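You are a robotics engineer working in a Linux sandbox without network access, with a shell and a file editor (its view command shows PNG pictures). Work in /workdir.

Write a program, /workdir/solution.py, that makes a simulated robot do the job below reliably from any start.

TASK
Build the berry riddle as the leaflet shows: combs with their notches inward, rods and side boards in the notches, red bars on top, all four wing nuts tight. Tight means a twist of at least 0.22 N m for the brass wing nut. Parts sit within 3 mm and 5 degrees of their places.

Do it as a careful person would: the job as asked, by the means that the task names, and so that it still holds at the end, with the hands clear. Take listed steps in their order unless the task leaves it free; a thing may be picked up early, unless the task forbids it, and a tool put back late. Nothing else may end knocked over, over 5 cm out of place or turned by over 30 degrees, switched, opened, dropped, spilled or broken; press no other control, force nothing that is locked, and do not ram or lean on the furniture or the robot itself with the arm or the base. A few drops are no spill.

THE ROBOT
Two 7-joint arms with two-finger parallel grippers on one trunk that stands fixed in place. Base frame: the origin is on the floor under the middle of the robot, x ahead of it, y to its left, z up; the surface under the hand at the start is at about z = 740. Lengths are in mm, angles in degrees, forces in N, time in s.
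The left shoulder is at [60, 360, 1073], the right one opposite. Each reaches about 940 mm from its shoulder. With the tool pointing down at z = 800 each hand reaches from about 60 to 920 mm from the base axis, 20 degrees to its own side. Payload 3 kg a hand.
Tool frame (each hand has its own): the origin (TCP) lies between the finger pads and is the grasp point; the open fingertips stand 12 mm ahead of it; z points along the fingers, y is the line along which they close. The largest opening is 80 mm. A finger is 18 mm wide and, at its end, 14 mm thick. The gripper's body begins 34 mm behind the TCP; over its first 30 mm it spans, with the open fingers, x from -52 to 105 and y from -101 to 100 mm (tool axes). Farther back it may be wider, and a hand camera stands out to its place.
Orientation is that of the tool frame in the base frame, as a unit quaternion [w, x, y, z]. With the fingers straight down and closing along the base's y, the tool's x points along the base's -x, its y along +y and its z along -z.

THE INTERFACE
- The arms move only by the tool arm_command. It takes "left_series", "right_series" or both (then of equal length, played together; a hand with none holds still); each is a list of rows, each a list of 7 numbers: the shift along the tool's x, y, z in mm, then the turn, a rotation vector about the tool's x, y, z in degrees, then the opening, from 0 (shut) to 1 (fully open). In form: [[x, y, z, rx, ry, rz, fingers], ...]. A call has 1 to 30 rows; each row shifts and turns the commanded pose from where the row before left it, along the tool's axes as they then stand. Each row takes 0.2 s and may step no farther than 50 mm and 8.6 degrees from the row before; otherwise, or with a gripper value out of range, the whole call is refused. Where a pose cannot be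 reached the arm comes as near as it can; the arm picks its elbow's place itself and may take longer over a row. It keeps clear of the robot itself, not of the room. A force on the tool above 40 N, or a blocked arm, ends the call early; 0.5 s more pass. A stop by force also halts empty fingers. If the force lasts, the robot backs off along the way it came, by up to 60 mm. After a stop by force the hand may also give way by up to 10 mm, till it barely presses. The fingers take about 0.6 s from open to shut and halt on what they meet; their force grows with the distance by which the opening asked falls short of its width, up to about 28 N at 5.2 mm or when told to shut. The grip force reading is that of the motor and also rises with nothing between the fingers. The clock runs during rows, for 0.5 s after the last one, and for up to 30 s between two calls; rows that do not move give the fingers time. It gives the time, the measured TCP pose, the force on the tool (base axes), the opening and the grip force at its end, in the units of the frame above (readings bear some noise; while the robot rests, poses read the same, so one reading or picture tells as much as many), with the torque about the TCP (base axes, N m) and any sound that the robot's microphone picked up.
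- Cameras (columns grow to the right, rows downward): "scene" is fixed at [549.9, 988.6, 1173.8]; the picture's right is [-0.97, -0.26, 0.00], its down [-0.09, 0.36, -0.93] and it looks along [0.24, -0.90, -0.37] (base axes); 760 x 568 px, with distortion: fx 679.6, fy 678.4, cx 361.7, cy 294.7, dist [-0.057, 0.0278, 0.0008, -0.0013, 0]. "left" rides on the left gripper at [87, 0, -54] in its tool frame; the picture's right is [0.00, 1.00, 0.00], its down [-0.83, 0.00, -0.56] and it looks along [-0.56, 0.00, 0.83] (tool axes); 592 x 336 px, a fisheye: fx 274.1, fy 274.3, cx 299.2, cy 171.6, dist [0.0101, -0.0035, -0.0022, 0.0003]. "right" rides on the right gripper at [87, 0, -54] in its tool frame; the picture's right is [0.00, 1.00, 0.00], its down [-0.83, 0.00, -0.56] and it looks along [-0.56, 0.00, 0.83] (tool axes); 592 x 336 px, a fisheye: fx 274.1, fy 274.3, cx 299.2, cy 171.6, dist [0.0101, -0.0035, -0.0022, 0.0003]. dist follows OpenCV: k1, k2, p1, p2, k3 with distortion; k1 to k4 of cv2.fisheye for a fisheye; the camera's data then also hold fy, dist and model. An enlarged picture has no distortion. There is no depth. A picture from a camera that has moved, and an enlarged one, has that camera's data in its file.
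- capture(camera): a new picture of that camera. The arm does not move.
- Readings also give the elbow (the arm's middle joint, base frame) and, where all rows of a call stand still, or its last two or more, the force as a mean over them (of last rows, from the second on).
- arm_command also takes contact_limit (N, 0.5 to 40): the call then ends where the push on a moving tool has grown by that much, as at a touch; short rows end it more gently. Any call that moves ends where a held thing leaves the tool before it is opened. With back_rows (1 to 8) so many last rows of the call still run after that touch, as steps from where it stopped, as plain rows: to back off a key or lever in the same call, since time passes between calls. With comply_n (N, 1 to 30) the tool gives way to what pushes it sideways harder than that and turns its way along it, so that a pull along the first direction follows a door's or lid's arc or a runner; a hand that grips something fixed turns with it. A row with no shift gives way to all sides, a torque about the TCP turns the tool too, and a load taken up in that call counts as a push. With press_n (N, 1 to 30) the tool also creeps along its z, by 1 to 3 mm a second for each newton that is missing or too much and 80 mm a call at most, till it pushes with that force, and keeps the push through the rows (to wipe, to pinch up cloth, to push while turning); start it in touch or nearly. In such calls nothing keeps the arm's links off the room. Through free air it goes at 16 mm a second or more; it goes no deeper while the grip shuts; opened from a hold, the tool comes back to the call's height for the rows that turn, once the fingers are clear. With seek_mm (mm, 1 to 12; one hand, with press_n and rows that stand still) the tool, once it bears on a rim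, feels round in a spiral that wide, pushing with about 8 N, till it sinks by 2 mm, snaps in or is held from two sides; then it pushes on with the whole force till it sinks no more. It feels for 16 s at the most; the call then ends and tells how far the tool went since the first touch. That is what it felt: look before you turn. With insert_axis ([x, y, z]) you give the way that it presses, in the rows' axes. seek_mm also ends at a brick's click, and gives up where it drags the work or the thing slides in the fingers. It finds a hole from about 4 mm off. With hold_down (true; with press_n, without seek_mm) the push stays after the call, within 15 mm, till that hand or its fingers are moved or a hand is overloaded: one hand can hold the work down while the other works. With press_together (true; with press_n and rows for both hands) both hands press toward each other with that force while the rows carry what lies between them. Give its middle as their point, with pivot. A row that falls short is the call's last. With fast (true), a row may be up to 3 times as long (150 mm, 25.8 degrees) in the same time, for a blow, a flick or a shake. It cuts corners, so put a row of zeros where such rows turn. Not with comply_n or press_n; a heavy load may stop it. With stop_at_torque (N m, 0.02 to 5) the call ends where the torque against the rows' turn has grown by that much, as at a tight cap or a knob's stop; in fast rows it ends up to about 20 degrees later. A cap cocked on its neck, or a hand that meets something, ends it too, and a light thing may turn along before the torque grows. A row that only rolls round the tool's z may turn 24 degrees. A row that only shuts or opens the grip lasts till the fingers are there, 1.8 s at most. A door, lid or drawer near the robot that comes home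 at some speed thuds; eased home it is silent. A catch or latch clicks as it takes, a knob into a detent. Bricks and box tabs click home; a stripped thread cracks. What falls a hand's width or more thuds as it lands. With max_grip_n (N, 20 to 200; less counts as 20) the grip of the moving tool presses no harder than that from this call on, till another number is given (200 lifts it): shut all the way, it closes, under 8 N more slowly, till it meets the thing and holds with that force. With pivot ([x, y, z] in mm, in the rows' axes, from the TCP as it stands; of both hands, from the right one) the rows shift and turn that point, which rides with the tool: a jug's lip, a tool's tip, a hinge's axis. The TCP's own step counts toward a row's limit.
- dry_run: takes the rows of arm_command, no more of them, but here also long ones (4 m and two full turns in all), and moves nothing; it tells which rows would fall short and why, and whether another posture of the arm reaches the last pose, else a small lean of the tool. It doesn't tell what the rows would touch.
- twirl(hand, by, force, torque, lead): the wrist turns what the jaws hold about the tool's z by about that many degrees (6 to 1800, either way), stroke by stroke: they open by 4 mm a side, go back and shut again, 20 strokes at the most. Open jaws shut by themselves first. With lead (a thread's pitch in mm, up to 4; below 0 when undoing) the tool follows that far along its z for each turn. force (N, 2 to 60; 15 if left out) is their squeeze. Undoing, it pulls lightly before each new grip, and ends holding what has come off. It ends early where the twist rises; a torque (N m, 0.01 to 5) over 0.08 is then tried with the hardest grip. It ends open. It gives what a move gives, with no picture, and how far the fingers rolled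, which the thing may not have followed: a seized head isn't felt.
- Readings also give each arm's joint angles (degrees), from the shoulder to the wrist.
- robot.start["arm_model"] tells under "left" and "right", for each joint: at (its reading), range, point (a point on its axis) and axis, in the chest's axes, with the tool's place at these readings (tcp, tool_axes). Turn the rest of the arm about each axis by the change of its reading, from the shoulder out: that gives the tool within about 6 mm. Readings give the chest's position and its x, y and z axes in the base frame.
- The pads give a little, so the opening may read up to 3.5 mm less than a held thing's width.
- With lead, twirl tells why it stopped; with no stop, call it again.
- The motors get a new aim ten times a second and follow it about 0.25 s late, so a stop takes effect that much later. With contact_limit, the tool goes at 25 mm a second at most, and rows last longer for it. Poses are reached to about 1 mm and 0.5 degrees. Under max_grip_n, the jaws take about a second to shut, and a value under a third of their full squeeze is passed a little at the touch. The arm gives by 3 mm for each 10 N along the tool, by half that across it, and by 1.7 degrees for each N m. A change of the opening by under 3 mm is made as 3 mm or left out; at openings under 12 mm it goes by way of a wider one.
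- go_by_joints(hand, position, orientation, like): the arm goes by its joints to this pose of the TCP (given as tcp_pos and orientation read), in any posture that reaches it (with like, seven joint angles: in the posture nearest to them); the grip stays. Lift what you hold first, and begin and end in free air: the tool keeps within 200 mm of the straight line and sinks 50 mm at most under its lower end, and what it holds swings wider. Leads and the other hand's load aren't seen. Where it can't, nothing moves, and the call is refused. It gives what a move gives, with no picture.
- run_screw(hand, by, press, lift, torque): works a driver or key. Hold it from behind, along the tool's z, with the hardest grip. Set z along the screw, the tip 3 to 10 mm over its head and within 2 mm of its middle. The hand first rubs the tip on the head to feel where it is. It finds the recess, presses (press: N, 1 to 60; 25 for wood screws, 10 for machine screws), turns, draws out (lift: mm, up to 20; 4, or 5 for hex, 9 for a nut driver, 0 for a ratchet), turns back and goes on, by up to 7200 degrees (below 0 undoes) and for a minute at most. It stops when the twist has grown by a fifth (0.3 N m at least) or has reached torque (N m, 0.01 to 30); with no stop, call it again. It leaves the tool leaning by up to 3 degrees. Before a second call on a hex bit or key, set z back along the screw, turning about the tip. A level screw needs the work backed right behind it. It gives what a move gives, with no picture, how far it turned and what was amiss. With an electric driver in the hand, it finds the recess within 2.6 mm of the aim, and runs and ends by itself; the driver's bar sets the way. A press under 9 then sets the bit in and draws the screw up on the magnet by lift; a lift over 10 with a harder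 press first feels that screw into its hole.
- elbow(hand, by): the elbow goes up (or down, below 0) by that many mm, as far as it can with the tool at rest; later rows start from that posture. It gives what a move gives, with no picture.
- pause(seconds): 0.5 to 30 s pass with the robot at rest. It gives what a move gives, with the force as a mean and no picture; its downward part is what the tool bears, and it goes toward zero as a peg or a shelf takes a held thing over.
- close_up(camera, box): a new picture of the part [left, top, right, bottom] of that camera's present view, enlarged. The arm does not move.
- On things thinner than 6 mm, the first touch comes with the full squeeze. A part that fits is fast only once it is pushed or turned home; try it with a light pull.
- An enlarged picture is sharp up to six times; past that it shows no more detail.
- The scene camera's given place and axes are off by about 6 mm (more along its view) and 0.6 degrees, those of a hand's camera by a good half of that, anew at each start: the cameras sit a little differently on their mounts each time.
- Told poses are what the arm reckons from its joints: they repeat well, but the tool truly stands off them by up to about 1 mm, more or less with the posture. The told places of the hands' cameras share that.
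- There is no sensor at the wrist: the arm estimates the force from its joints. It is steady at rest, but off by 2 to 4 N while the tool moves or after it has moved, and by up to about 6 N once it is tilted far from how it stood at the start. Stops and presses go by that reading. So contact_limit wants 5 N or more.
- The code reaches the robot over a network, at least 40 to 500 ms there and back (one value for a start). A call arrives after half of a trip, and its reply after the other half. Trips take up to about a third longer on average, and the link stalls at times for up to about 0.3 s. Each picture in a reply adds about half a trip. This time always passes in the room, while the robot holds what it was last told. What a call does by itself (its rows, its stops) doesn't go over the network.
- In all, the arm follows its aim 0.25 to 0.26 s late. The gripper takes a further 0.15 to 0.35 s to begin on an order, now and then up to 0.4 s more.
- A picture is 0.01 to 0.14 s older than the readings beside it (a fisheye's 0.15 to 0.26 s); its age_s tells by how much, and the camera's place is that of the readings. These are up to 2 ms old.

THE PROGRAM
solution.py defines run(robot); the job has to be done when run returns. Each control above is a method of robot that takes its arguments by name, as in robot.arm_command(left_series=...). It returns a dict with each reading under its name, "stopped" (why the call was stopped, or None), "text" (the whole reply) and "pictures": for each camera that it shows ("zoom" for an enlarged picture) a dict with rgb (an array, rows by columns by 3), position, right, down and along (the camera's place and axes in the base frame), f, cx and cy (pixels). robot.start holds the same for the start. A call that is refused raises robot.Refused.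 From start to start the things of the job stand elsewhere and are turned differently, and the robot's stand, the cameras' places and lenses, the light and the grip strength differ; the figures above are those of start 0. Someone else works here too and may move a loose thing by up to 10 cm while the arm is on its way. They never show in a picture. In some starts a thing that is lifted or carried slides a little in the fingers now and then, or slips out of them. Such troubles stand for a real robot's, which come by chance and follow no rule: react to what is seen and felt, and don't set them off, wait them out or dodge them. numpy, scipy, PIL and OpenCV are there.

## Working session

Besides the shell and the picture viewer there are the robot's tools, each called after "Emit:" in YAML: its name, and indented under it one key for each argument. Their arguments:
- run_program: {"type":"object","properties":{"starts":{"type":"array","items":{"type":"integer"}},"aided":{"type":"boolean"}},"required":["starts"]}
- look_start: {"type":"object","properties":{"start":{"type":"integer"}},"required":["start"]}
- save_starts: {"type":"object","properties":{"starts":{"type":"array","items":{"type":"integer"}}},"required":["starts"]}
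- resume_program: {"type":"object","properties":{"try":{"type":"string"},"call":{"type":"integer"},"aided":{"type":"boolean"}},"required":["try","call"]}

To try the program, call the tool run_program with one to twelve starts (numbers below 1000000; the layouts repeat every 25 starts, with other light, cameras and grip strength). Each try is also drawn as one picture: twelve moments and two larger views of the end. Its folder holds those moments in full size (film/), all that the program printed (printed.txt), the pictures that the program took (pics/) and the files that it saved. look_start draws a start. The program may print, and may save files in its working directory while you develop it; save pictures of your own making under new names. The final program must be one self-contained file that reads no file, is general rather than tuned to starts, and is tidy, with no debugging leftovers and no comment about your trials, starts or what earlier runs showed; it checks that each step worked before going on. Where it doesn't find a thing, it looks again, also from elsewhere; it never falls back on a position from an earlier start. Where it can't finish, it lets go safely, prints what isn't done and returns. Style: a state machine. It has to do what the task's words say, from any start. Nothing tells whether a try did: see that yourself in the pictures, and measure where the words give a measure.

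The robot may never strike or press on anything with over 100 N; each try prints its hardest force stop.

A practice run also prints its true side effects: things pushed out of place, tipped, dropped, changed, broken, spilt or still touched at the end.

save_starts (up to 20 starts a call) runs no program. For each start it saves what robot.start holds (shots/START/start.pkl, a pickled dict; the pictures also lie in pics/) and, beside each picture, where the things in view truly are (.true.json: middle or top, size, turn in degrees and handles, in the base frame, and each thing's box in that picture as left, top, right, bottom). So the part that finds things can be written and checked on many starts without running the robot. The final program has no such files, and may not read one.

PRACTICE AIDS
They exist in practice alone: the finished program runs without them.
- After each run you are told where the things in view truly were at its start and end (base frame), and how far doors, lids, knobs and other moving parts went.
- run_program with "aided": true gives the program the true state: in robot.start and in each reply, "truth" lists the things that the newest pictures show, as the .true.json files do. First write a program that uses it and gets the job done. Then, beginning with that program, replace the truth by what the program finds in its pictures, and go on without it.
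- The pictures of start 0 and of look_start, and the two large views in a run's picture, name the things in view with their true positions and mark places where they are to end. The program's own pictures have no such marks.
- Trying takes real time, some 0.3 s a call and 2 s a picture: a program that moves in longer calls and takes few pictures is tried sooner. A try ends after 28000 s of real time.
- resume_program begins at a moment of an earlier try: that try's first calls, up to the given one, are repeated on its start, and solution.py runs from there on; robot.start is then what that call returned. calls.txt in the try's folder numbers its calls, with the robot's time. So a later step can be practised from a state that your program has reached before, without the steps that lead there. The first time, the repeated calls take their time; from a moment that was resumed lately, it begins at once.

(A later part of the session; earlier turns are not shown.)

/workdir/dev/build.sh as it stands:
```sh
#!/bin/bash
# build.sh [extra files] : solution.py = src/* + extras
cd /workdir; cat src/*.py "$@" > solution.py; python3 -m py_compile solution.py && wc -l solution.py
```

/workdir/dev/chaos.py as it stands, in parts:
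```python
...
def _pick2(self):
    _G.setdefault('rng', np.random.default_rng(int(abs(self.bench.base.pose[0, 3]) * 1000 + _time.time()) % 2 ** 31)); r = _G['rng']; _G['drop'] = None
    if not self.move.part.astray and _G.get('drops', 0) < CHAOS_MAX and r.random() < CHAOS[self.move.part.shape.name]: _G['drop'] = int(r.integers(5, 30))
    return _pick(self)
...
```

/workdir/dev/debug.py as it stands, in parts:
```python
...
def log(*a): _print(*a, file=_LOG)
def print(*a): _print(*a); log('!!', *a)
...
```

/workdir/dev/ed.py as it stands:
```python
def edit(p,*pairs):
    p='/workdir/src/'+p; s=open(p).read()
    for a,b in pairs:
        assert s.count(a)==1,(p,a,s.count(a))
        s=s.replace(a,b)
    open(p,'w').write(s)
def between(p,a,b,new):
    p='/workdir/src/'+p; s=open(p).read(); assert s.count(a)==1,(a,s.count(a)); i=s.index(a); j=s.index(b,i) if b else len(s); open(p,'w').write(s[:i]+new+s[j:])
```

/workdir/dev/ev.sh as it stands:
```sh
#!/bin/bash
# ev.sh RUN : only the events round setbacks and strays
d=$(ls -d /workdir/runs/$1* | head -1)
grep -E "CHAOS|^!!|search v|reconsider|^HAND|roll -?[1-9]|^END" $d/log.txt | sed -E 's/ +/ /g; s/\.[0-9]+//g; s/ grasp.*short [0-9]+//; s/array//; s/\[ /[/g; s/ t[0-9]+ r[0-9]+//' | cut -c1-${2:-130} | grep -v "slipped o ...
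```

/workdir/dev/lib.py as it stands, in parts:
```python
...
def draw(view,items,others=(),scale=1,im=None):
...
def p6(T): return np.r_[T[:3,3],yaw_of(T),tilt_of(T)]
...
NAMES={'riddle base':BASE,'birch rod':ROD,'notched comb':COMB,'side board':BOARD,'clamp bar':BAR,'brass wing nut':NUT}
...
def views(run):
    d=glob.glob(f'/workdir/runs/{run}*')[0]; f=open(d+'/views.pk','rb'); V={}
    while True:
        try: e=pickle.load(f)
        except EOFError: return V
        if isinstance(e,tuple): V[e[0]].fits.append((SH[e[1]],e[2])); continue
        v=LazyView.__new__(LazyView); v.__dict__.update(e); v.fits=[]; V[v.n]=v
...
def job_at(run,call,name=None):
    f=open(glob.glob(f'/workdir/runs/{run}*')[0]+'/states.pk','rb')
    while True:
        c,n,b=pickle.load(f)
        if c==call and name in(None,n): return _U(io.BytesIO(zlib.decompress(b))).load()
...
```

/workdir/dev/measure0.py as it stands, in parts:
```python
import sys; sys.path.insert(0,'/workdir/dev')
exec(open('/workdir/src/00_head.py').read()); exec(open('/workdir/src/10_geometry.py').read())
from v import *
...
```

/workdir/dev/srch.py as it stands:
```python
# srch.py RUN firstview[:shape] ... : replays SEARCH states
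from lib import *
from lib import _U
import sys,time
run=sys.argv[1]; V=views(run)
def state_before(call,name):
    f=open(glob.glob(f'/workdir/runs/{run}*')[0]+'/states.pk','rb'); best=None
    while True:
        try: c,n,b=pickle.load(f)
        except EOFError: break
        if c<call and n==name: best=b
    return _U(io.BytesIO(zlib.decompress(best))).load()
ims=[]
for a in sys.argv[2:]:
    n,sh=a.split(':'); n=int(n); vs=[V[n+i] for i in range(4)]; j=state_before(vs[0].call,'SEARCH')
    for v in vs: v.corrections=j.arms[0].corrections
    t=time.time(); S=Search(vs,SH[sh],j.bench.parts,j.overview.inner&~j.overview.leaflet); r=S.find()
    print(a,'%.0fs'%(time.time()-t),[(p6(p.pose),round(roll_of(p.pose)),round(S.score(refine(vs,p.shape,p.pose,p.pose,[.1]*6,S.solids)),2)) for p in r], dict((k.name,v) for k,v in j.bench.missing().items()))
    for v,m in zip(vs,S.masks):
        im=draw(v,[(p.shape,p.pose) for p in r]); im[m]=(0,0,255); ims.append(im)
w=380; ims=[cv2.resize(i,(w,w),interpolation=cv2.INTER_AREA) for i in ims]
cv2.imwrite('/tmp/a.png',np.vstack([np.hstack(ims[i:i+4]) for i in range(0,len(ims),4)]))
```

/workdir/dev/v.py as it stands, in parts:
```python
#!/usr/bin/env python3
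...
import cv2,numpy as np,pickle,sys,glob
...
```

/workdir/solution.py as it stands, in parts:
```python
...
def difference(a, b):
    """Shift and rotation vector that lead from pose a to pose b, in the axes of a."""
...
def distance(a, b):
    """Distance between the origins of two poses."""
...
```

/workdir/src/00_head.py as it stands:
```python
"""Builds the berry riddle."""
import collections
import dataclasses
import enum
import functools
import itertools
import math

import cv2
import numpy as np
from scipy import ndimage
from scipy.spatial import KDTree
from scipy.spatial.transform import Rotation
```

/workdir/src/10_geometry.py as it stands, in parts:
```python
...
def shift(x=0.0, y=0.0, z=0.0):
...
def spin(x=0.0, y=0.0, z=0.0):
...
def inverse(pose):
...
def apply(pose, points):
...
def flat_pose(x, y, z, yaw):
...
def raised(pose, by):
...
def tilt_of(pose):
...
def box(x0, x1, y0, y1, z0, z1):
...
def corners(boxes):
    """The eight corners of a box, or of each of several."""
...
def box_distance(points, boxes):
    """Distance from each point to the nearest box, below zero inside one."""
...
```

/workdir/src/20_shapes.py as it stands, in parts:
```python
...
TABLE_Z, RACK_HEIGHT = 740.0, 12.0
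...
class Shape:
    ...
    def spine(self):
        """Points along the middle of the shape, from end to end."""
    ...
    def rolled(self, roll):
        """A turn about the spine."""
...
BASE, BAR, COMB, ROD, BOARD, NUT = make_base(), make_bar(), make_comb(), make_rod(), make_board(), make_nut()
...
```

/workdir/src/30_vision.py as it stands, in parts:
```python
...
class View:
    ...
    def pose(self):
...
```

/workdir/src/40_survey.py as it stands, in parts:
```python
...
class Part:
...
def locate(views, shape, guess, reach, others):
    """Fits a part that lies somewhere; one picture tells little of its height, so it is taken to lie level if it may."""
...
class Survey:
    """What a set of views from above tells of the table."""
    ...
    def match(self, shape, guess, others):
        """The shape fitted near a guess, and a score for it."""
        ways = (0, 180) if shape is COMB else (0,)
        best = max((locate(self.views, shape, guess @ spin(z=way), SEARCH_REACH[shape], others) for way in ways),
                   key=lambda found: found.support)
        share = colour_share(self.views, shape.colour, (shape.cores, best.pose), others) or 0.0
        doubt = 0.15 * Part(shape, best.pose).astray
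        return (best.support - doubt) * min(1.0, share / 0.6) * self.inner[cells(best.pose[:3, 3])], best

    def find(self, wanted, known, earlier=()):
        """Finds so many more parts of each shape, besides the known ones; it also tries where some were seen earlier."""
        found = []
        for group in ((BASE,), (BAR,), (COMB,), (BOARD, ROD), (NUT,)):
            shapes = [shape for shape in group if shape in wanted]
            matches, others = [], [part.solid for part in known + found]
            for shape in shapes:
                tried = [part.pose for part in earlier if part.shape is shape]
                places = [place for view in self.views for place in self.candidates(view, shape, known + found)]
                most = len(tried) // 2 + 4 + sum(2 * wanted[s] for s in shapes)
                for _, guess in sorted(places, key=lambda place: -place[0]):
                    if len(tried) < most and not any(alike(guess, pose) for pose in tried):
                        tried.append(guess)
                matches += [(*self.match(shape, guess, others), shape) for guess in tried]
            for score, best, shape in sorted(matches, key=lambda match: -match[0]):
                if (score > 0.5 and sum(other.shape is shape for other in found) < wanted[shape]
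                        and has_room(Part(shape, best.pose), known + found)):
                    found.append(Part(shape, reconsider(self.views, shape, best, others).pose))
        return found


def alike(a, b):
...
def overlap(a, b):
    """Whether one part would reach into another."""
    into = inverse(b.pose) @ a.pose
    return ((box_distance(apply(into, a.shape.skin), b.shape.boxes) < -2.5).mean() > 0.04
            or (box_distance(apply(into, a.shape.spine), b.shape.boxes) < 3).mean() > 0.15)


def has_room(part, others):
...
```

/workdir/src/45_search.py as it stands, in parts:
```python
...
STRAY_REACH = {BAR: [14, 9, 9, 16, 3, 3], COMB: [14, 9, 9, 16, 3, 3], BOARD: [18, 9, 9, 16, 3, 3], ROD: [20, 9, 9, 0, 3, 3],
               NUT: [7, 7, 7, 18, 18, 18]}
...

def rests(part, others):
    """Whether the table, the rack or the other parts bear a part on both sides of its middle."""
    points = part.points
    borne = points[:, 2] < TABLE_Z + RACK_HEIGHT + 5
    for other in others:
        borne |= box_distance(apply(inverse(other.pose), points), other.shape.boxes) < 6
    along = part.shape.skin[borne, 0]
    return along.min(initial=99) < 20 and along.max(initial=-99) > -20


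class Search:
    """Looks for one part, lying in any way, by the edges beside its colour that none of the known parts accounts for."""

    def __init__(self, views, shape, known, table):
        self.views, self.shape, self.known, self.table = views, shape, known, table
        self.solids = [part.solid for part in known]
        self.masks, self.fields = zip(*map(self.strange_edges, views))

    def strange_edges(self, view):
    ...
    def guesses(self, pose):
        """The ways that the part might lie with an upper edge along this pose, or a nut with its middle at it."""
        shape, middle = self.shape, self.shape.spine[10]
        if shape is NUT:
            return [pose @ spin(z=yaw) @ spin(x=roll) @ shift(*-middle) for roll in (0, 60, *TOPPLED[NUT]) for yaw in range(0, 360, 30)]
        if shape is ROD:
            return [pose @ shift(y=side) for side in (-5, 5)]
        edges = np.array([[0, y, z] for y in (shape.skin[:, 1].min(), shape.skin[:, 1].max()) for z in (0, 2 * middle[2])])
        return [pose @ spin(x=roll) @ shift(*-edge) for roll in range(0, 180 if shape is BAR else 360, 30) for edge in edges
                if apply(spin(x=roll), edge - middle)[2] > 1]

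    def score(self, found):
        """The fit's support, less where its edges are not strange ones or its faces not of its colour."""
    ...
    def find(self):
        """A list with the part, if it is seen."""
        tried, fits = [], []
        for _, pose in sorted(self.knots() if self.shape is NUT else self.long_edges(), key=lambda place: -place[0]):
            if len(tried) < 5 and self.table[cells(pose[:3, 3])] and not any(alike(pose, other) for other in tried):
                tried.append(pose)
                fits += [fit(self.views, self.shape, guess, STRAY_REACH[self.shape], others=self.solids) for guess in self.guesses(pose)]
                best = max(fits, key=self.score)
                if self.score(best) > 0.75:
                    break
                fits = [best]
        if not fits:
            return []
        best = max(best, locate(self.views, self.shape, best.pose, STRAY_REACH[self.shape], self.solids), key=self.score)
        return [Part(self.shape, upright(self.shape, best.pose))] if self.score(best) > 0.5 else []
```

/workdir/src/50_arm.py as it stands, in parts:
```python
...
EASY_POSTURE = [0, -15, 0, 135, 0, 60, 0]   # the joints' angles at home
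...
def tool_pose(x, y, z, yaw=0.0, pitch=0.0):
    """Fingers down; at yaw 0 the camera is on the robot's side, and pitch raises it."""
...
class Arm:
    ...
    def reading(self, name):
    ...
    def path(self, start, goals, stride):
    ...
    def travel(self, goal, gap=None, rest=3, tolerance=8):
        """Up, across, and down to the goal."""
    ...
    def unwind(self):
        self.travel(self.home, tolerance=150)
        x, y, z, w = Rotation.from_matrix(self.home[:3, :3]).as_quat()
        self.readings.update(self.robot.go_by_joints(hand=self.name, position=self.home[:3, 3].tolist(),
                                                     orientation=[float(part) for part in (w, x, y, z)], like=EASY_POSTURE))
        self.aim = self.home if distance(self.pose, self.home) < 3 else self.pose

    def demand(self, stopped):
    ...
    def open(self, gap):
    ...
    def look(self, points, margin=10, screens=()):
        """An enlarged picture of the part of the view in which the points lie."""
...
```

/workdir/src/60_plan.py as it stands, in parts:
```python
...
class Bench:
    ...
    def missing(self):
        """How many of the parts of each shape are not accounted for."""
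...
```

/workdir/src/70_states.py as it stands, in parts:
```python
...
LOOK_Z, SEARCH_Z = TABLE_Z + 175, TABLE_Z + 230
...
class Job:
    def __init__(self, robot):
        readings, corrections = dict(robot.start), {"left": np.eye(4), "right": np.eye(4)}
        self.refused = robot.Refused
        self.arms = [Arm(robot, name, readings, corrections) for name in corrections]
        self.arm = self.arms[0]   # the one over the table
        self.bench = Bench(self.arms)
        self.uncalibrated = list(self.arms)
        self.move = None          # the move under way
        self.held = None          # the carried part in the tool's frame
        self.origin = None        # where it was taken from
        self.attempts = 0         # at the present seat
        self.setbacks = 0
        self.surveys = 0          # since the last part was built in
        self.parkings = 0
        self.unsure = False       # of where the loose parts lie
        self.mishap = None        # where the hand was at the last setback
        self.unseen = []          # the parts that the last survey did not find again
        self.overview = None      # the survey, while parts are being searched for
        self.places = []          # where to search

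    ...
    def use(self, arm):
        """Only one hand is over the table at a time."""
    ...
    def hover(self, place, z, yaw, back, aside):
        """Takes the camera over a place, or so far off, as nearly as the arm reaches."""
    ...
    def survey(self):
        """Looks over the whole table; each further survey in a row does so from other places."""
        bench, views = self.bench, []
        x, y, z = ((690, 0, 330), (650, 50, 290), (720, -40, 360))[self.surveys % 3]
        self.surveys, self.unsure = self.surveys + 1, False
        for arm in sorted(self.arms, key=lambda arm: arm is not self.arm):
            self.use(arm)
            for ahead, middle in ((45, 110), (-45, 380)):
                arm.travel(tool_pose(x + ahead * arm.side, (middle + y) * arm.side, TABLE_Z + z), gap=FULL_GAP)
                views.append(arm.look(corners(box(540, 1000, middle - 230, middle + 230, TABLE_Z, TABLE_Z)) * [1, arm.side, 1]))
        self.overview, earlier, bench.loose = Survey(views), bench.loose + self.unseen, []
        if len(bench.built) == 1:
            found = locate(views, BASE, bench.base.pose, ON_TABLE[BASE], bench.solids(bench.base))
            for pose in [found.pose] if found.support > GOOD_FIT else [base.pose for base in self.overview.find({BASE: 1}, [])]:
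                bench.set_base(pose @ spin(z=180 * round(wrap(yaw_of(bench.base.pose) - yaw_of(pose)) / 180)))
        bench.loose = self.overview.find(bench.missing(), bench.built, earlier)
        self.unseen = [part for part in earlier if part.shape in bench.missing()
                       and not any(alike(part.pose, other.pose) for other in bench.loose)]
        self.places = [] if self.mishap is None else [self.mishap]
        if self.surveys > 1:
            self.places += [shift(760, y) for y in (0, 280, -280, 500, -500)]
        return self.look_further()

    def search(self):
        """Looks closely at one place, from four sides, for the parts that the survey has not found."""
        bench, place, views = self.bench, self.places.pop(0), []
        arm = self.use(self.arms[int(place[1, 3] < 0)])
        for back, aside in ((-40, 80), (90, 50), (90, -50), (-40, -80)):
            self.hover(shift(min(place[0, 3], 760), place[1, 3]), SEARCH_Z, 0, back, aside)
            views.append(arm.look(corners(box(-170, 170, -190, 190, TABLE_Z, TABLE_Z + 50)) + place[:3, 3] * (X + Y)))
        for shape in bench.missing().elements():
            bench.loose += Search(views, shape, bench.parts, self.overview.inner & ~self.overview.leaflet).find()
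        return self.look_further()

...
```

```bash
cd /workdir; cat > /tmp/e.py <<'E'
import sys; sys.path.insert(0,'dev')
from ed import *
edit('45_search.py',
('''        return [pose @ spin(x=roll) @ shift(*-edge) for roll in range(0, 180 if shape is BAR else 360, 30) for edge in edges
                if apply(spin(x=roll), edge - middle)[2] > 1]
''','''        poses = [pose @ spin(x=roll) @ shift(*-edge) for roll in range(0, 180 if shape is BAR else 360, 30) for edge in edges]
        return [pose for pose in poses if has_room(Part(shape, raised(pose, 5)), [])]
'''),
('with an upper edge along','with an edge along'))
E
python3 /tmp/e.py; cat > dev/surv.py <<'E'
# surv.py RUN call... : replays SURVEY states (call = the state's call number)
from lib import *
import sys,time
run=sys.argv[1]; V=views(run)
for c in map(int,sys.argv[2:]):
    j=job_at(run,c,'SURVEY'); vs=[v for v in V.values() if v.call>c][:4]
    for v in vs: v.corrections=j.arms[0].corrections
    earlier=j.bench.loose; j.bench.loose=[]; S=Survey(vs); t=time.time(); M=S.match; sc={}
    def m(shape,g,o):
        r=M(shape,g,o); sc[id(r[1].pose)]=(r[0],r[1].support,r[1]); return r
    S.match=m; r=S.find(j.bench.missing(),j.bench.built,earlier); j.bench.loose=r
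    T=[t for t in vs[-1].truth or []]+[t for t in vs[0].truth or []]
    def err(p):
        c=apply(p.pose,p.shape.spine[10]); return min([np.linalg.norm(c[:2]-t['centre'][:2]) for v in vs for t in v.truth or [] if NAMES.get(t['name']) is p.shape],default=-1)
    print(c,'v',vs[0].n,'%.0fs'%(time.time()-t),'missing',{k.name:v for k,v in j.bench.missing().items()},'; '.join('%s %.0f %.0f %.0f t%.0f s%.2f e%.0f'%(p.shape.name,*p.pose[:3,3],tilt_of(p.pose),sc.get(id(p.pose),[-1])[0],err(p)) for p in r if p.astray or err(p)>4 and p.shape is not NUT or sc.get(id(p.pose),[-1])[0]<0.65))
E
./py dev/srch.py 029_start50 169:board & ./py dev/surv.py 029_start52 384 406; wait; grep "^SURVEY" runs/029_start55/log.txt | tr '\n' ' '; grep -A12 -m1 "SURVEY c384" runs/029_start52/log.txt | grep found | cut -c150-500
```

```text
169:board 13s [(array([624.21, 207.96, 771.04,  91.67,  15.03]), -1, 0.93)] {'board': 1}
384 v 121 18s missing {'board': 1} rod 681 -460 746 t0 s0.93 e441
406 v 131 14s missing {'rod': 1} 
SURVEY c22 t48 r36 SURVEY c81 t180 r170 SURVEY c95 t224 r242 SURVEY c151 t341 r336 SURVEY c177 t430 r483 SURVEY c227 t645 r915 SURVEY c267 t754 r1049 SURVEY c293 t817 r1112 SURVEY c321 t891 r1196 SURVEY c369 t1014 r1332 SURVEY c409 t1115 r1426 SURVEY c462 t1213 r1514 SURVEY c478 t1255 r1550 SURVEY c494 t1302 r1590 SURVEY c525 t1371 r1642 SURVEY c602 t1507 r1745 SURVEY c705 t1686 r1884 SURVEY c723 t1725 r1924 SURVEY c793 t1868 r2056 SURVEY c841 t1964 r2142  y-0 t0; rod 770 263 758 y-0 t0; board 619 244 740 y90 t0; board 680 -460 740 y90 t0; nut 617 -351 740 y12 t0; nut 659 -283 740 y174 t0; nut 606 -275 740 y174 t0; nut 667 -228 740 y176 t0
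```

```bash
cd /workdir; cat > /tmp/t.py <<'E'
from lib import *
run='029_start52'; V=views(run); c=384
j=job_at(run,c,'SURVEY'); vs=[v for v in V.values() if v.call>c][:4]
for v in vs: v.corrections=j.arms[0].corrections
print([(p.shape.name,p6(p.pose).round()) for p in j.bench.loose if p.shape is BOARD])
print([(t['name'],t['centre'],t['yaw']) for t in vs[3].truth+vs[0].truth if 'board' in t['name']])
S=Survey(vs); o=[p.solid for p in j.bench.built]; out=[]
for sh,g in ((BOARD,flat_pose(680,-460,740,90)),(ROD,flat_pose(681,-460,752,90))):
    s,f=S.match(sh,g,o); print(sh.name,s,f.support,f.points,p6(f.pose)); out.append((sh,f.pose))
ims=[draw(v,[it],scale=1) for it in out for v in vs if v.hand=='right']
cv2.imwrite('/tmp/a.png',np.hstack([i[100:450,:380] for i in ims]))
r=Part(ROD,flat_pose(684.62,-18.68,791.96,85))
for p in j.bench.built: print(p.shape.name,overlap(r,p),overlap(p,r), (box_distance(apply(inverse(p.pose),r.points),p.shape.boxes)<-2.5).mean())
E
./py /tmp/t.py
```

```text
[('board', array([619., 244., 740.,  90.,   0.])), ('board', array([ 680., -460.,  740.,   90.,    0.]))]
[('side board', [680.0, -460.0, 759.0], -90.0), ('side board', [619.0, 244.0, 759.0], -90.0), ('side board', [680.0, -460.0, 759.0], -90.0), ('side board', [619.0, 244.0, 759.0], -90.0)]
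board 0.9130434782608695 0.9130434782608695 315 [ 680.15 -460.45  740.     89.77    0.  ]
rod 0.9362416107382551 0.9362416107382551 279 [ 681.46 -460.33  746.     89.89    0.  ]
base False True 0.0
comb False False 0.0
comb False False 0.0
rod False False 0.0
```

View /tmp/a.png

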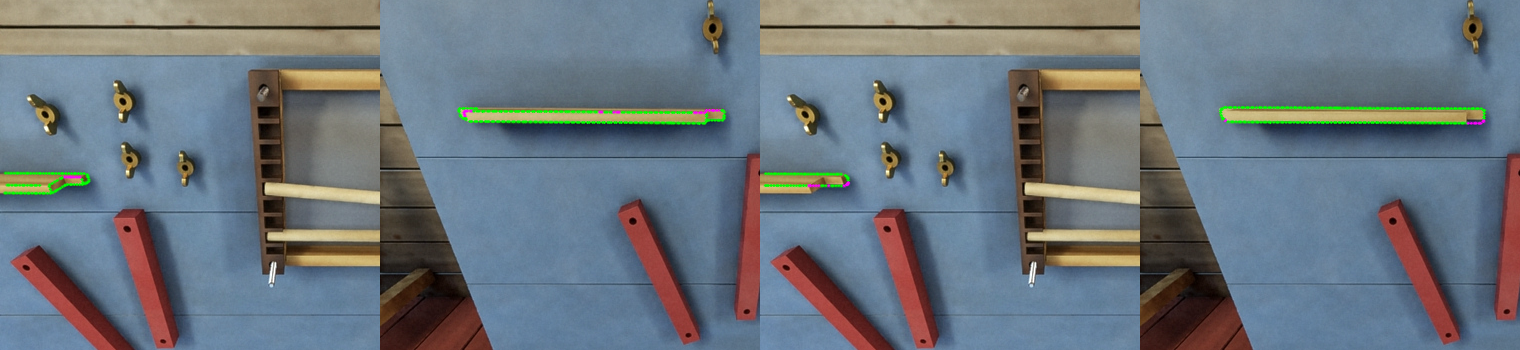

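```bash
cd /workdir; cat > /tmp/e.py <<'E'
import sys; sys.path.insert(0,'dev')
from ed import *
edit('40_survey.py',
('''            or (box_distance(apply(into, a.shape.spine)''','''            or a.shape is not BASE and (box_distance(apply(into, a.shape.spine)'''),
('''        doubt = 0.15 * Part(shape, best.pose).astray
''','''        doubt = 0.15 if Part(shape, best.pose).astray else 0.0
        if shape is ROD and best.pose[2, 3] < TABLE_Z + RACK_HEIGHT:   # a board that is seen on edge looks much like it
            doubt = max(doubt, 0.1)
'''))
E
python3 /tmp/e.py; ./py dev/srch.py 029_start52 125:rod & ./py dev/surv.py 029_start55 151 177 227 ; wait; ./py dev/srch.py 029_start55 251:rod 56:comb 68:comb 91:comb
```

```text
125:rod 3s [(array([684.62, -18.68, 791.96,  84.99,   0.18]), 0, 1.0)] {'rod': 1}
151 v 52 21s missing {'comb': 1, 'board': 1} rod 600 310 768 t0 s0.74 e163
177 v 64 24s missing {'comb': 1} rod 825 183 758 t0 s0.62 e55
227 v 87 18s missing {} comb 672 185 765 t20 s0.80 e0; nut 703 -238 740 t0 s0.64 e76
251:rod 3s [] {'rod': 1}
56:comb 16s [(array([672.02, 185.12, 764.4 ,  10.  ,  19.01]), -19, 0.72)] {'comb': 1, 'board': 1}
68:comb 26s [] {'comb': 1, 'board': 2}
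91:comb 26s [(array([ 672.12,  184.68,  764.04, -170.06,   19.63]), 19, 0.94)] {'comb': 1}
```

View /tmp/a.png

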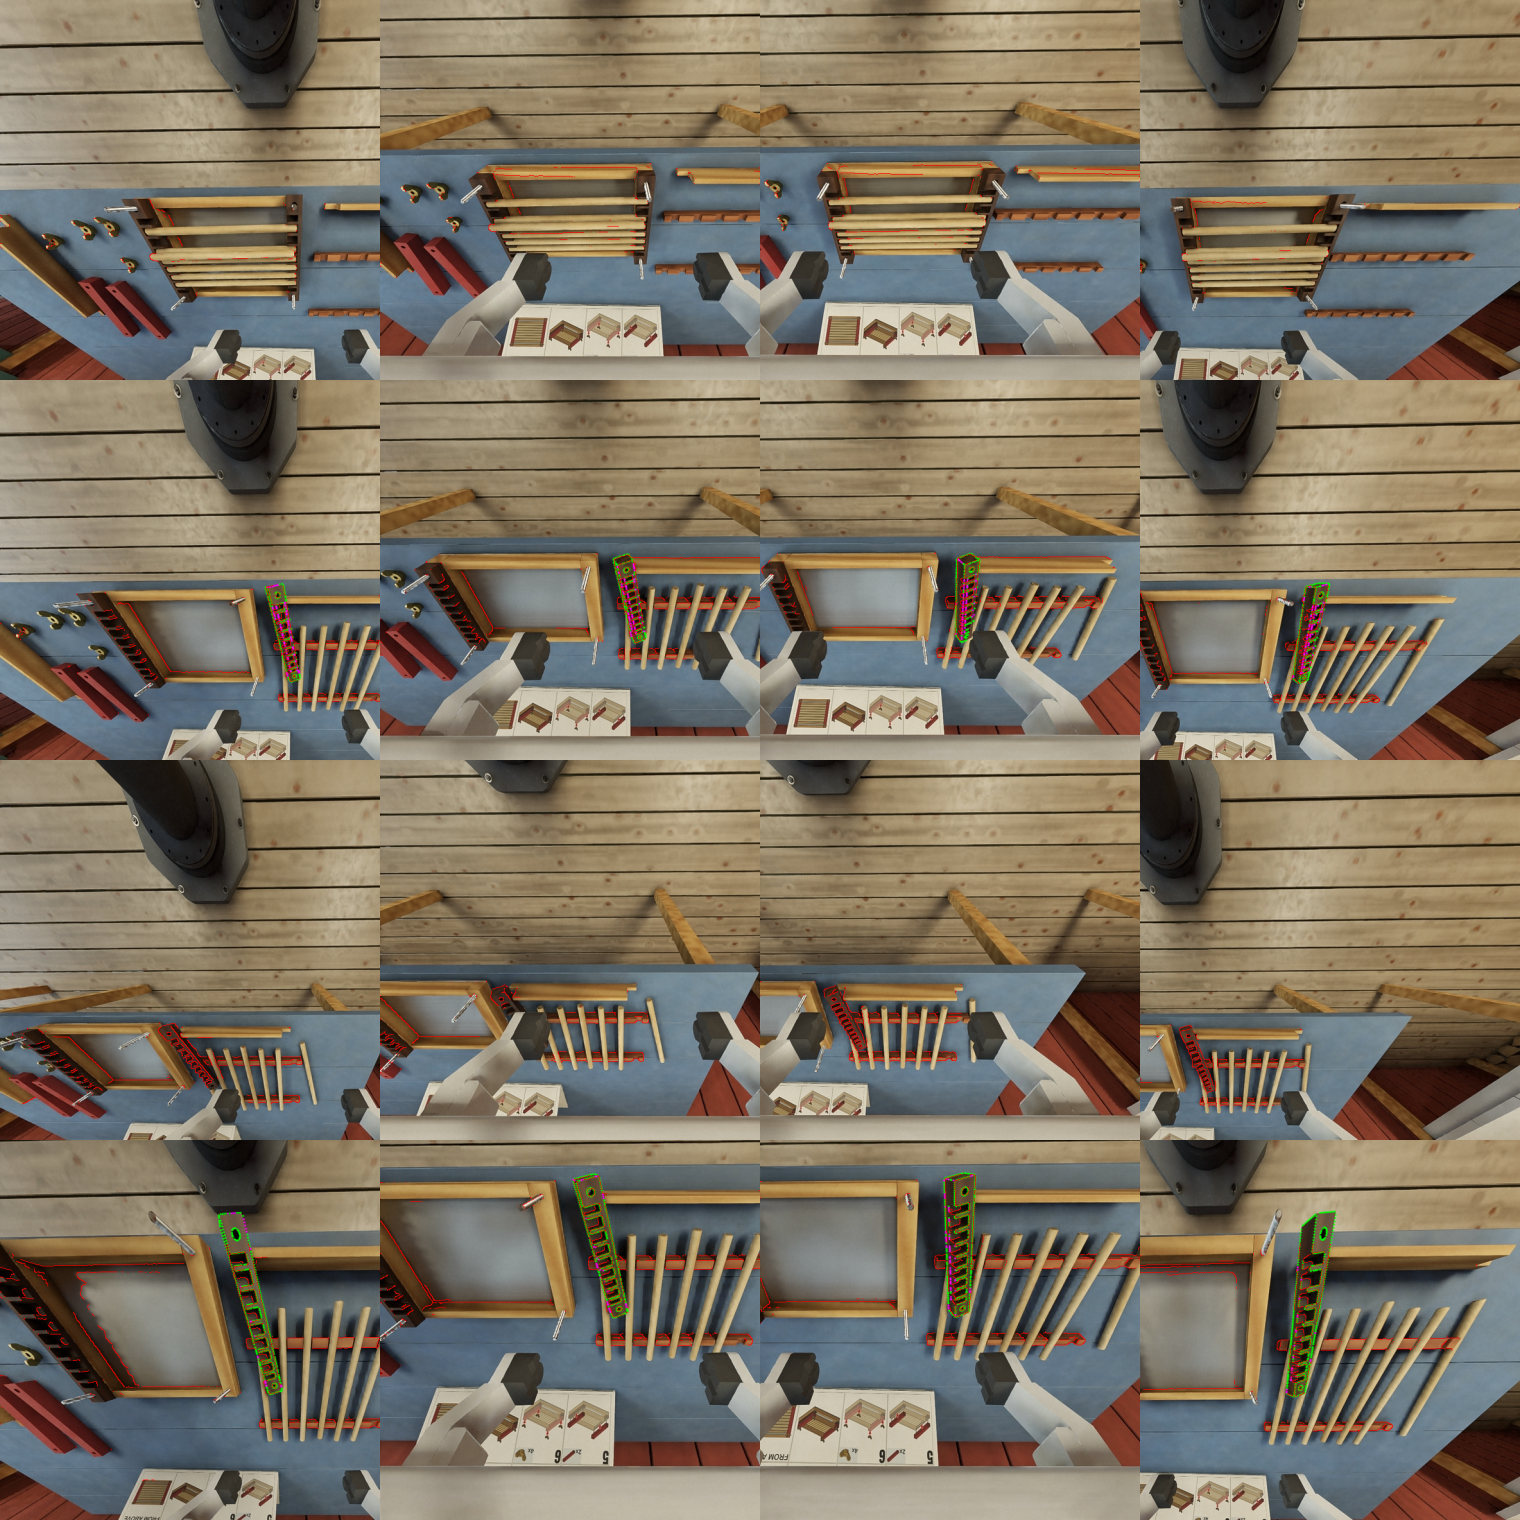

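```bash
cd /workdir; cat > /tmp/e.py <<'E'
import sys; sys.path.insert(0,'dev')
from ed import *
s=open('src/45_search.py').read(); i=s.index('def rests('); j=s.index('class Search:'); rests=s[i:j]
open('src/45_search.py','w').write(s[:i]+s[j:])
s=open('src/40_survey.py').read(); open('src/40_survey.py','w').write(s+rests)
edit('45_search.py',
('''        best = max(best, locate(self.views, self.shape, best.pose, STRAY_REACH[self.shape], self.solids), key=self.score)
''','''        for roll, way in itertools.product((0, 180), (0, 180)):
            flipped = fits[0].pose @ spin(z=way) @ self.shape.rolled(roll)
            best = max(best, locate(self.views, self.shape, flipped, STRAY_REACH[self.shape], self.solids), key=self.score)
'''),
('''                if self.score(best) > 0.75:
                    break
                fits = [best]
''','''                fits = [best]
                if self.score(best) > 0.75:
                    break
'''))
edit('40_survey.py',
('''                tried = [part.pose for part in earlier if part.shape is shape]
''','''                hints = [part.pose for part in earlier if part.shape is shape and rests(part, known + [p for p in earlier if p is not part])]
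                tried = list(hints)
'''),
('''                matches += [(*self.match(shape, guess, others), shape) for guess in tried]
''','''                for score, best in (self.match(shape, guess, others) for guess in tried):
                    matches.append((score + 0.1 * any(alike(best.pose, hint) for hint in hints), best, shape))
'''),
('known, earlier=()):','known, earlier=[]):'))
edit('40_survey.py',('known, earlier=[]):','known, earlier=()):'))
edit('70_states.py',
('''        self.places = [] if self.mishap is None else [self.mishap]
        if self.surveys > 1:
            self.places += [shift(760, y) for y in (0, 280, -280, 500, -500)]
''','''        self.places = [] if self.mishap is None else [np.clip(self.mishap[1, 3], -500, 500)]
        if self.surveys > 1:
            self.places += [0, 280, -280, 500, -500]
'''),
('''        bench, place, views = self.bench, self.places.pop(0), []
        arm = self.use(self.arms[int(place[1, 3] < 0)])
        for back, aside in ((-40, 80), (90, 50), (90, -50), (-40, -80)):
            self.hover(shift(min(place[0, 3], 760), place[1, 3]), SEARCH_Z, 0, back, aside)
            views.append(arm.look(corners(box(-170, 170, -190, 190, TABLE_Z, TABLE_Z + 50)) + place[:3, 3] * (X + Y)))
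''','''        bench, y, views = self.bench, self.places.pop(0), []
        arm = self.use(self.arms[int(y < 0)])
        for back, aside in ((-40, 80), (80, 50), (80, -50), (-40, -80)):
            self.hover(shift(755, y), SEARCH_Z, 0, back, aside)
            views.append(arm.look(corners(box(580, 930, y - 190, y + 190, TABLE_Z, TABLE_Z + 30))))
'''),
('"""Looks closely at one place, from','"""Looks closely at one stretch of the table, from'),
('self.places = []          # where to search','self.places = []          # where to search, along the table'))
E
python3 /tmp/e.py; ./py dev/srch.py 029_start55 56:comb & ./py dev/surv.py 029_start55 151 ; wait; grep -n "PICK: a rod has been moved" -B12 runs/029_start55/log.txt | grep -E "PICK|fit v" | cut -c1-150;  dev/ev.sh 029_start53 120; dev/ev.sh 029_start54 120
```

```text
56:comb 21s [(array([ 672.12,  184.94,  764.39, -170.03,   19.67]), 19, 0.88)] {'comb': 1, 'board': 1}
151 v 52 26s missing {'comb': 1} board 600 296 740 t0 s0.61 e1
364-PICK c471 t1228 r1538 left rod at [769.63 348.31 758.01   0.16   0.  ] to [731.21   1.8  785.99 -89.73   0.  ] grasp [-38.    0.    8.2] gap 24.00
365-    fit v167 rod s1.00 n307 [ 0.05 -0.93  0.24 -0.   -0.08  0.  ]
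367:!! PICK: a rod has been moved
386-PICK c487 t1272 r1576 left rod at [770.22 347.98 758.02   0.16   0.  ] to [731.31   1.97 786.05 -89.73   0.  ] grasp [-38.    0.    8.2] gap 24.00
387-    fit v174 rod s1.00 n304 [-0.23 -0.65  0.65  0.   -0.17 -0.01]
389:!! PICK: a rod has been moved
CHAOS board [637 165 884 96 179]
search v27 board 27s [(([659, -1, 744 , 101, 89]), -89)]
PICK c81 left board at [659 -1 744 101 89] to None roll -90
HAND_OVER c91
CHAOS board [700 35 853 89 179]
CHAOS comb [650. 1 914 179 179]
search v65 comb 35s [(([735, -75, 766, 0, 11]), -4)]
CHAOS comb [652 -117. 857 -179 179]
search v95 comb 31s [(([676, -63, 780, 178, 89 ]), -90)]
PICK c299 right comb at [676 -63 780 178 89 ] to None roll -90
!! PICK: the comb is not where it was
search v107 comb 18s [(([677, -73, 792, -1, 179]), -179)]
search v107 board 35s [(([786, 271, 746, -179 , 67]), 68)]
PICK c326 right comb at [677 -73 792 -1 179] to None roll 180
HAND_OVER c336
PICK c366 left comb at [708 525 752. 179 90. ] to None roll 90
HAND_OVER c377
CHAOS rod [686 128 908 113 179]
search v158 board 42s [(([726, 184, 774, 140, 148 ]), 149)]
PICK c494 left board at [726 184 774 140 148 ] to [800. 20. 778. 90. 180.] roll 180
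reconsider v162 s0 -> s0 [725 184 778. -39 180. ]
!! PICK: the board lies otherwise than it seemed to
PICK c496 left board at [725 184 778. -39 180. ] to [800. 20. 778. -90. 180.] roll 180
!! PICK: the board is not where it was
search v170 board 45s [(([560, 316 , 767, 90. , 75]), -76)]
PICK c520 left board at [560 316 767 90. 75] to None roll -90
!! PICK: the board is not where it was
search v182 board 8s [(([610, 285, 745 , 89, 91]), -92)]
search v196 board 8s [(([611 , 284, 743, 89, 88]), -88)]
PICK c586 left board at [611 284 743 89 88] to None roll -90
HAND_OVER c596
CHAOS rod [678 29. 915 90 179]
search v220 rod 4s [(([905, 603 , 805, 65, 1]), 0)]
!! no way is found to fetch the next part
search v230 rod 4s []
search v234 rod 4s []
search v238 rod 3s []
search v242 rod 3s [(([697, -11, 772, 93, 2]), 0)]
!! ENTER: the rod does not go into its seat
CHAOS rod [740 132 894 30 179]
!! PICK: the bar is not where it was
!! CHECK: a bar does not lie home
search v411 bar 7s []
search v419 bar 2s []
search v423 bar 4s [(([677, 121, 792, -179, 0]), -1)]
END c1631 {'left': ([-0, 0, 0, -0, 0, 0]), 'right': array([2, 1, -2, 0, -0 , -0])}
CHAOS board [657 -242 885 -126 179]
search v22 board 18s [(([638, -131, 746, 96, 76]), 77)]
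search v22 board 24s [(([681, 16 , 746 , 81, 92]), 93)]
search v22 nut 9s [(([684, -239, 741, -4, 3]), 3)]
PICK c63 left board at [638 -131 746 96 76] to None roll 90
HAND_OVER c74
search v35 board 10s [(([683, 22, 742, 80, 87]), 87)]
PICK c108 right board at [683 22 742 80 87] to None roll 90
HAND_OVER c118
CHAOS comb [711 27 915 -0 177]
search v73 comb 20s []
search v77 comb 40s [(([674, 36, 773 , -176, 0]), -1)]
CHAOS comb [800 -187 884 6 168]
CHAOS comb [758 -149 891 5 170]
CHAOS comb [825 -193 846 -9 179]
search v132 comb 19s [(([694, -28, 772, -2, 0]), 0)]
CHAOS comb [830 -159 885. -90 169]
CHAOS rod [733 35 916 89 179]
END c1151 {'left': ([0, 3 , 2, 0, -0, 0]), 'right': array([3, 2, -2, 0, 0, -0 ])}
```

```bash
cd /workdir; cat > /tmp/e.py <<'E'
import sys; sys.path.insert(0,'dev')
from ed import *
edit('50_arm.py',
('''        self.readings.update(self.robot.go_by_joints(hand=self.name, position=self.home[:3, 3].tolist(),
                                                     orientation=[float(part) for part in (w, x, y, z)], like=EASY_POSTURE))
        self.aim = self.home if distance(self.pose, self.home) < 3 else self.pose
''','''        with contextlib.suppress(self.robot.Refused):
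            self.readings.update(self.robot.go_by_joints(hand=self.name, position=self.home[:3, 3].tolist(),
                                                         orientation=[float(part) for part in (w, x, y, z)], like=EASY_POSTURE))
            self.aim = self.home if distance(self.pose, self.home) < 3 else self.pose
'''))
edit('00_head.py',('import dataclasses','import contextlib\nimport dataclasses'))
E
python3 /tmp/e.py; cat >> dev/debug.py <<'E'
_unwind = Arm.unwind
def _unwind2(self):
    q = self.reading('joint angles'); t = _G['t']; _unwind(self); log('    unwind', self.name, q, '->', self.reading('joint angles'), difference(self.home, self.pose), 't%.0f' % (_G['t'] - t))
Arm.unwind = _unwind2
E
cat > dev/r.py <<'E'
RESUME=('/workdir/runs/026_start15', 91, 'CHOOSE')
def patch_job(job):
    job.__dict__.update(unseen=[], mishap=None, overview=None, places=[])
    a=job.arms[0]; job.use(a); log(a.readings['text'])
    for p in (tool_pose(700,100,900), tool_pose(750,400,1070), a.home, tool_pose(700,-100,900,-90), a.home, tool_pose(700,100,900,90), tool_pose(750,400,1070),tool_pose(750,300,900)):
        a.travel(p); log(difference(p,a.pose), a.reading('joint angles'))
    job.step=lambda s: None
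E
dev/build.sh dev/debug.py dev/r.py; python3 -m pyflakes solution.py 2>/dev/null | head
```

```text
2348 solution.py
```

Emit:
resume_program:
  try: "026_start15"
  call: 91
  aided: true

```text
start 15: the program crashed; ended at 226 s after 10 calls; force stops 0; side effects: none; picture: runs/030_start15/film.png
truly, at the start (base frame, mm): riddle base middle [811.0, -24.0, 785.0], turned -92.0 degrees; birch rod middle [724.0, 467.0, 746.0], turned 14.0 degrees; birch rod middle [770.0, 388.0, 758.0], turned 0.0 degrees; birch rod middle [770.0, 347.0, 758.0], turned 0.0 degrees; birch rod middle [770.0, 304.0, 758.0], turned 0.0 degrees; birch rod middle [770.0, 263.0, 758.0], turned 0.0 degrees; birch rod middle [770.0, 222.0, 758.0], turned 0.0 degrees; birch rod middle [770.0, 183.0, 758.0], turned 0.0 degrees; notched comb middle [820.0, -185.0, 750.0], turned -90.0 degrees; side board middle [652.0, 1.0, 759.0], turned -89.0 degrees; clamp bar middle [815.0, -287.0, 753.0], turned -88.0 degrees; notched comb middle [809.0, -231.0, 750.0], turned 89.0 degrees; side board middle [680.0, -28.0, 759.0], turned -89.0 degrees; clamp bar middle [818.0, -383.0, 753.0], turned -64.0 degrees; brass wing nut middle [620.0, -158.0, 750.0], turned 18.0 degrees; brass wing nut middle [667.0, -275.0, 750.0], turned 5.0 degrees
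truly, at the end (base frame, mm): riddle base middle [681.0, -1.0, 785.0], turned -91.0 degrees; birch rod middle [724.0, 467.0, 746.0], turned 14.0 degrees; birch rod middle [770.0, 388.0, 758.0], turned 0.0 degrees; birch rod middle [770.0, 347.0, 758.0], turned 0.0 degrees; birch rod middle [770.0, 304.0, 758.0], turned 0.0 degrees; birch rod middle [770.0, 263.0, 758.0], turned 0.0 degrees; birch rod middle [770.0, 222.0, 758.0], turned 0.0 degrees; birch rod middle [770.0, 183.0, 758.0], turned 0.0 degrees; notched comb middle [820.0, -185.0, 750.0], turned -90.0 degrees; side board middle [610.0, 284.0, 759.0], turned -90.0 degrees; clamp bar middle [815.0, -287.0, 753.0], turned -88.0 degrees; notched comb middle [809.0, -231.0, 750.0], turned 89.0 degrees; side board middle [741.0, -472.0, 759.0], turned 180.0 degrees; clamp bar middle [818.0, -383.0, 753.0], turned -64.0 degrees; brass wing nut middle [620.0, -158.0, 750.0], turned 18.0 degrees; brass wing nut middle [667.0, -275.0, 750.0], turned 5.0 degrees
Traceback (most recent call last):
  File "solution.py", line 2323, in run
    import io, zlib; b = io.BytesIO(); _P(b).dump(job); _pk.dump((_G['calls'], state.name, zlib.compress(b.getvalue(), 1)), sf); sf.flush()
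                                       ~~~~~~~~~~^^^^^
AttributeError: Can't get local object 'patch_job.<locals>.<lambda>'
```

```bash
cd /workdir; head -c 3500 runs/030_start15/log.txt | grep -v "^left_\(wr\|mean\|grip\|fing\|ori\)\|^right"
```

```text
    unwind left [-117.4, -30.7, 101.6, 112.2, 33.5, 65.3, -29.4] -> [-6.8, -29.8, -3.6, 149.8, -2.3, 60.0, -8.7] [-0.3  -0.3  -0.2  -0.23  0.11 -0.11] t199
time: 199.4
left_tcp_pos: [430.3, 429.7, 1060.2]
left_joint angles: [-6.8, -29.8, -3.6, 149.8, -2.3, 60.0, -8.7]
left_elbow: [-25.1, 354.9, 1388.0]
chest position: [-0.2, -0.0, 1072.9]
chest axes: [[1.0, 0.0, 0.0], [0.0, 1.0, 0.0], [0.0, 0.0, 1.0]]
[ 0.6  -0.5   0.   -0.11  0.11 -0.11] [13.3, 36.1, 10.6, 92.9, -8.0, 51.9, 26.9]
[ 0.2   0.   -0.1  -0.11  0.11 -0.11] [-7.3, 26.1, 5.1, 82.5, -2.5, 71.6, -1.9]
[-0.1  -0.3   0.2  -0.23  0.11 -0.11] [-11.3, -29.7, 0.6, 149.9, 0.2, 59.9, -10.7]
[-0.1  -0.2   0.2   0.    0.   -0.16] [25.8, 59.8, 19.2, 52.6, -17.7, 69.9, -47.9]
[ 0.3  -0.2  -0.4   0.    0.    0.11] [-12.9, -29.8, 2.0, 149.9, 1.2, 59.9, -11.8]
[ 0.    0.6   0.    0.    0.   -0.16] [9.4, 36.5, 15.1, 92.9, -11.4, 52.0, 118.9]
[ 0.   -0.3   0.1   0.   -0.23 -0.11] [-23.5, 28.1, 26.0, 82.5, -12.6, 72.1, 3.8]
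[ 0.2  -0.2  -0.5  -0.11 -0.23 -0.23] [-15.6, 38.7, 24.9, 92.1, -19.2, 53.4, 16.1]
```

```bash
cd /workdir; sed -i 's/^CHAOS = .*/CHAOS = dict(comb=0.25, rod=0.15, board=0.2, bar=0.4, nut=0.45); CHAOS_MAX = 6/; s/int(r.integers(5, 30))/int(r.integers(4, 16) if r.random() < 0.6 else r.integers(16, 30))/' dev/chaos.py; dev/build.sh dev/debug.py dev/chaos.py
```

```text
2360 solution.py
```

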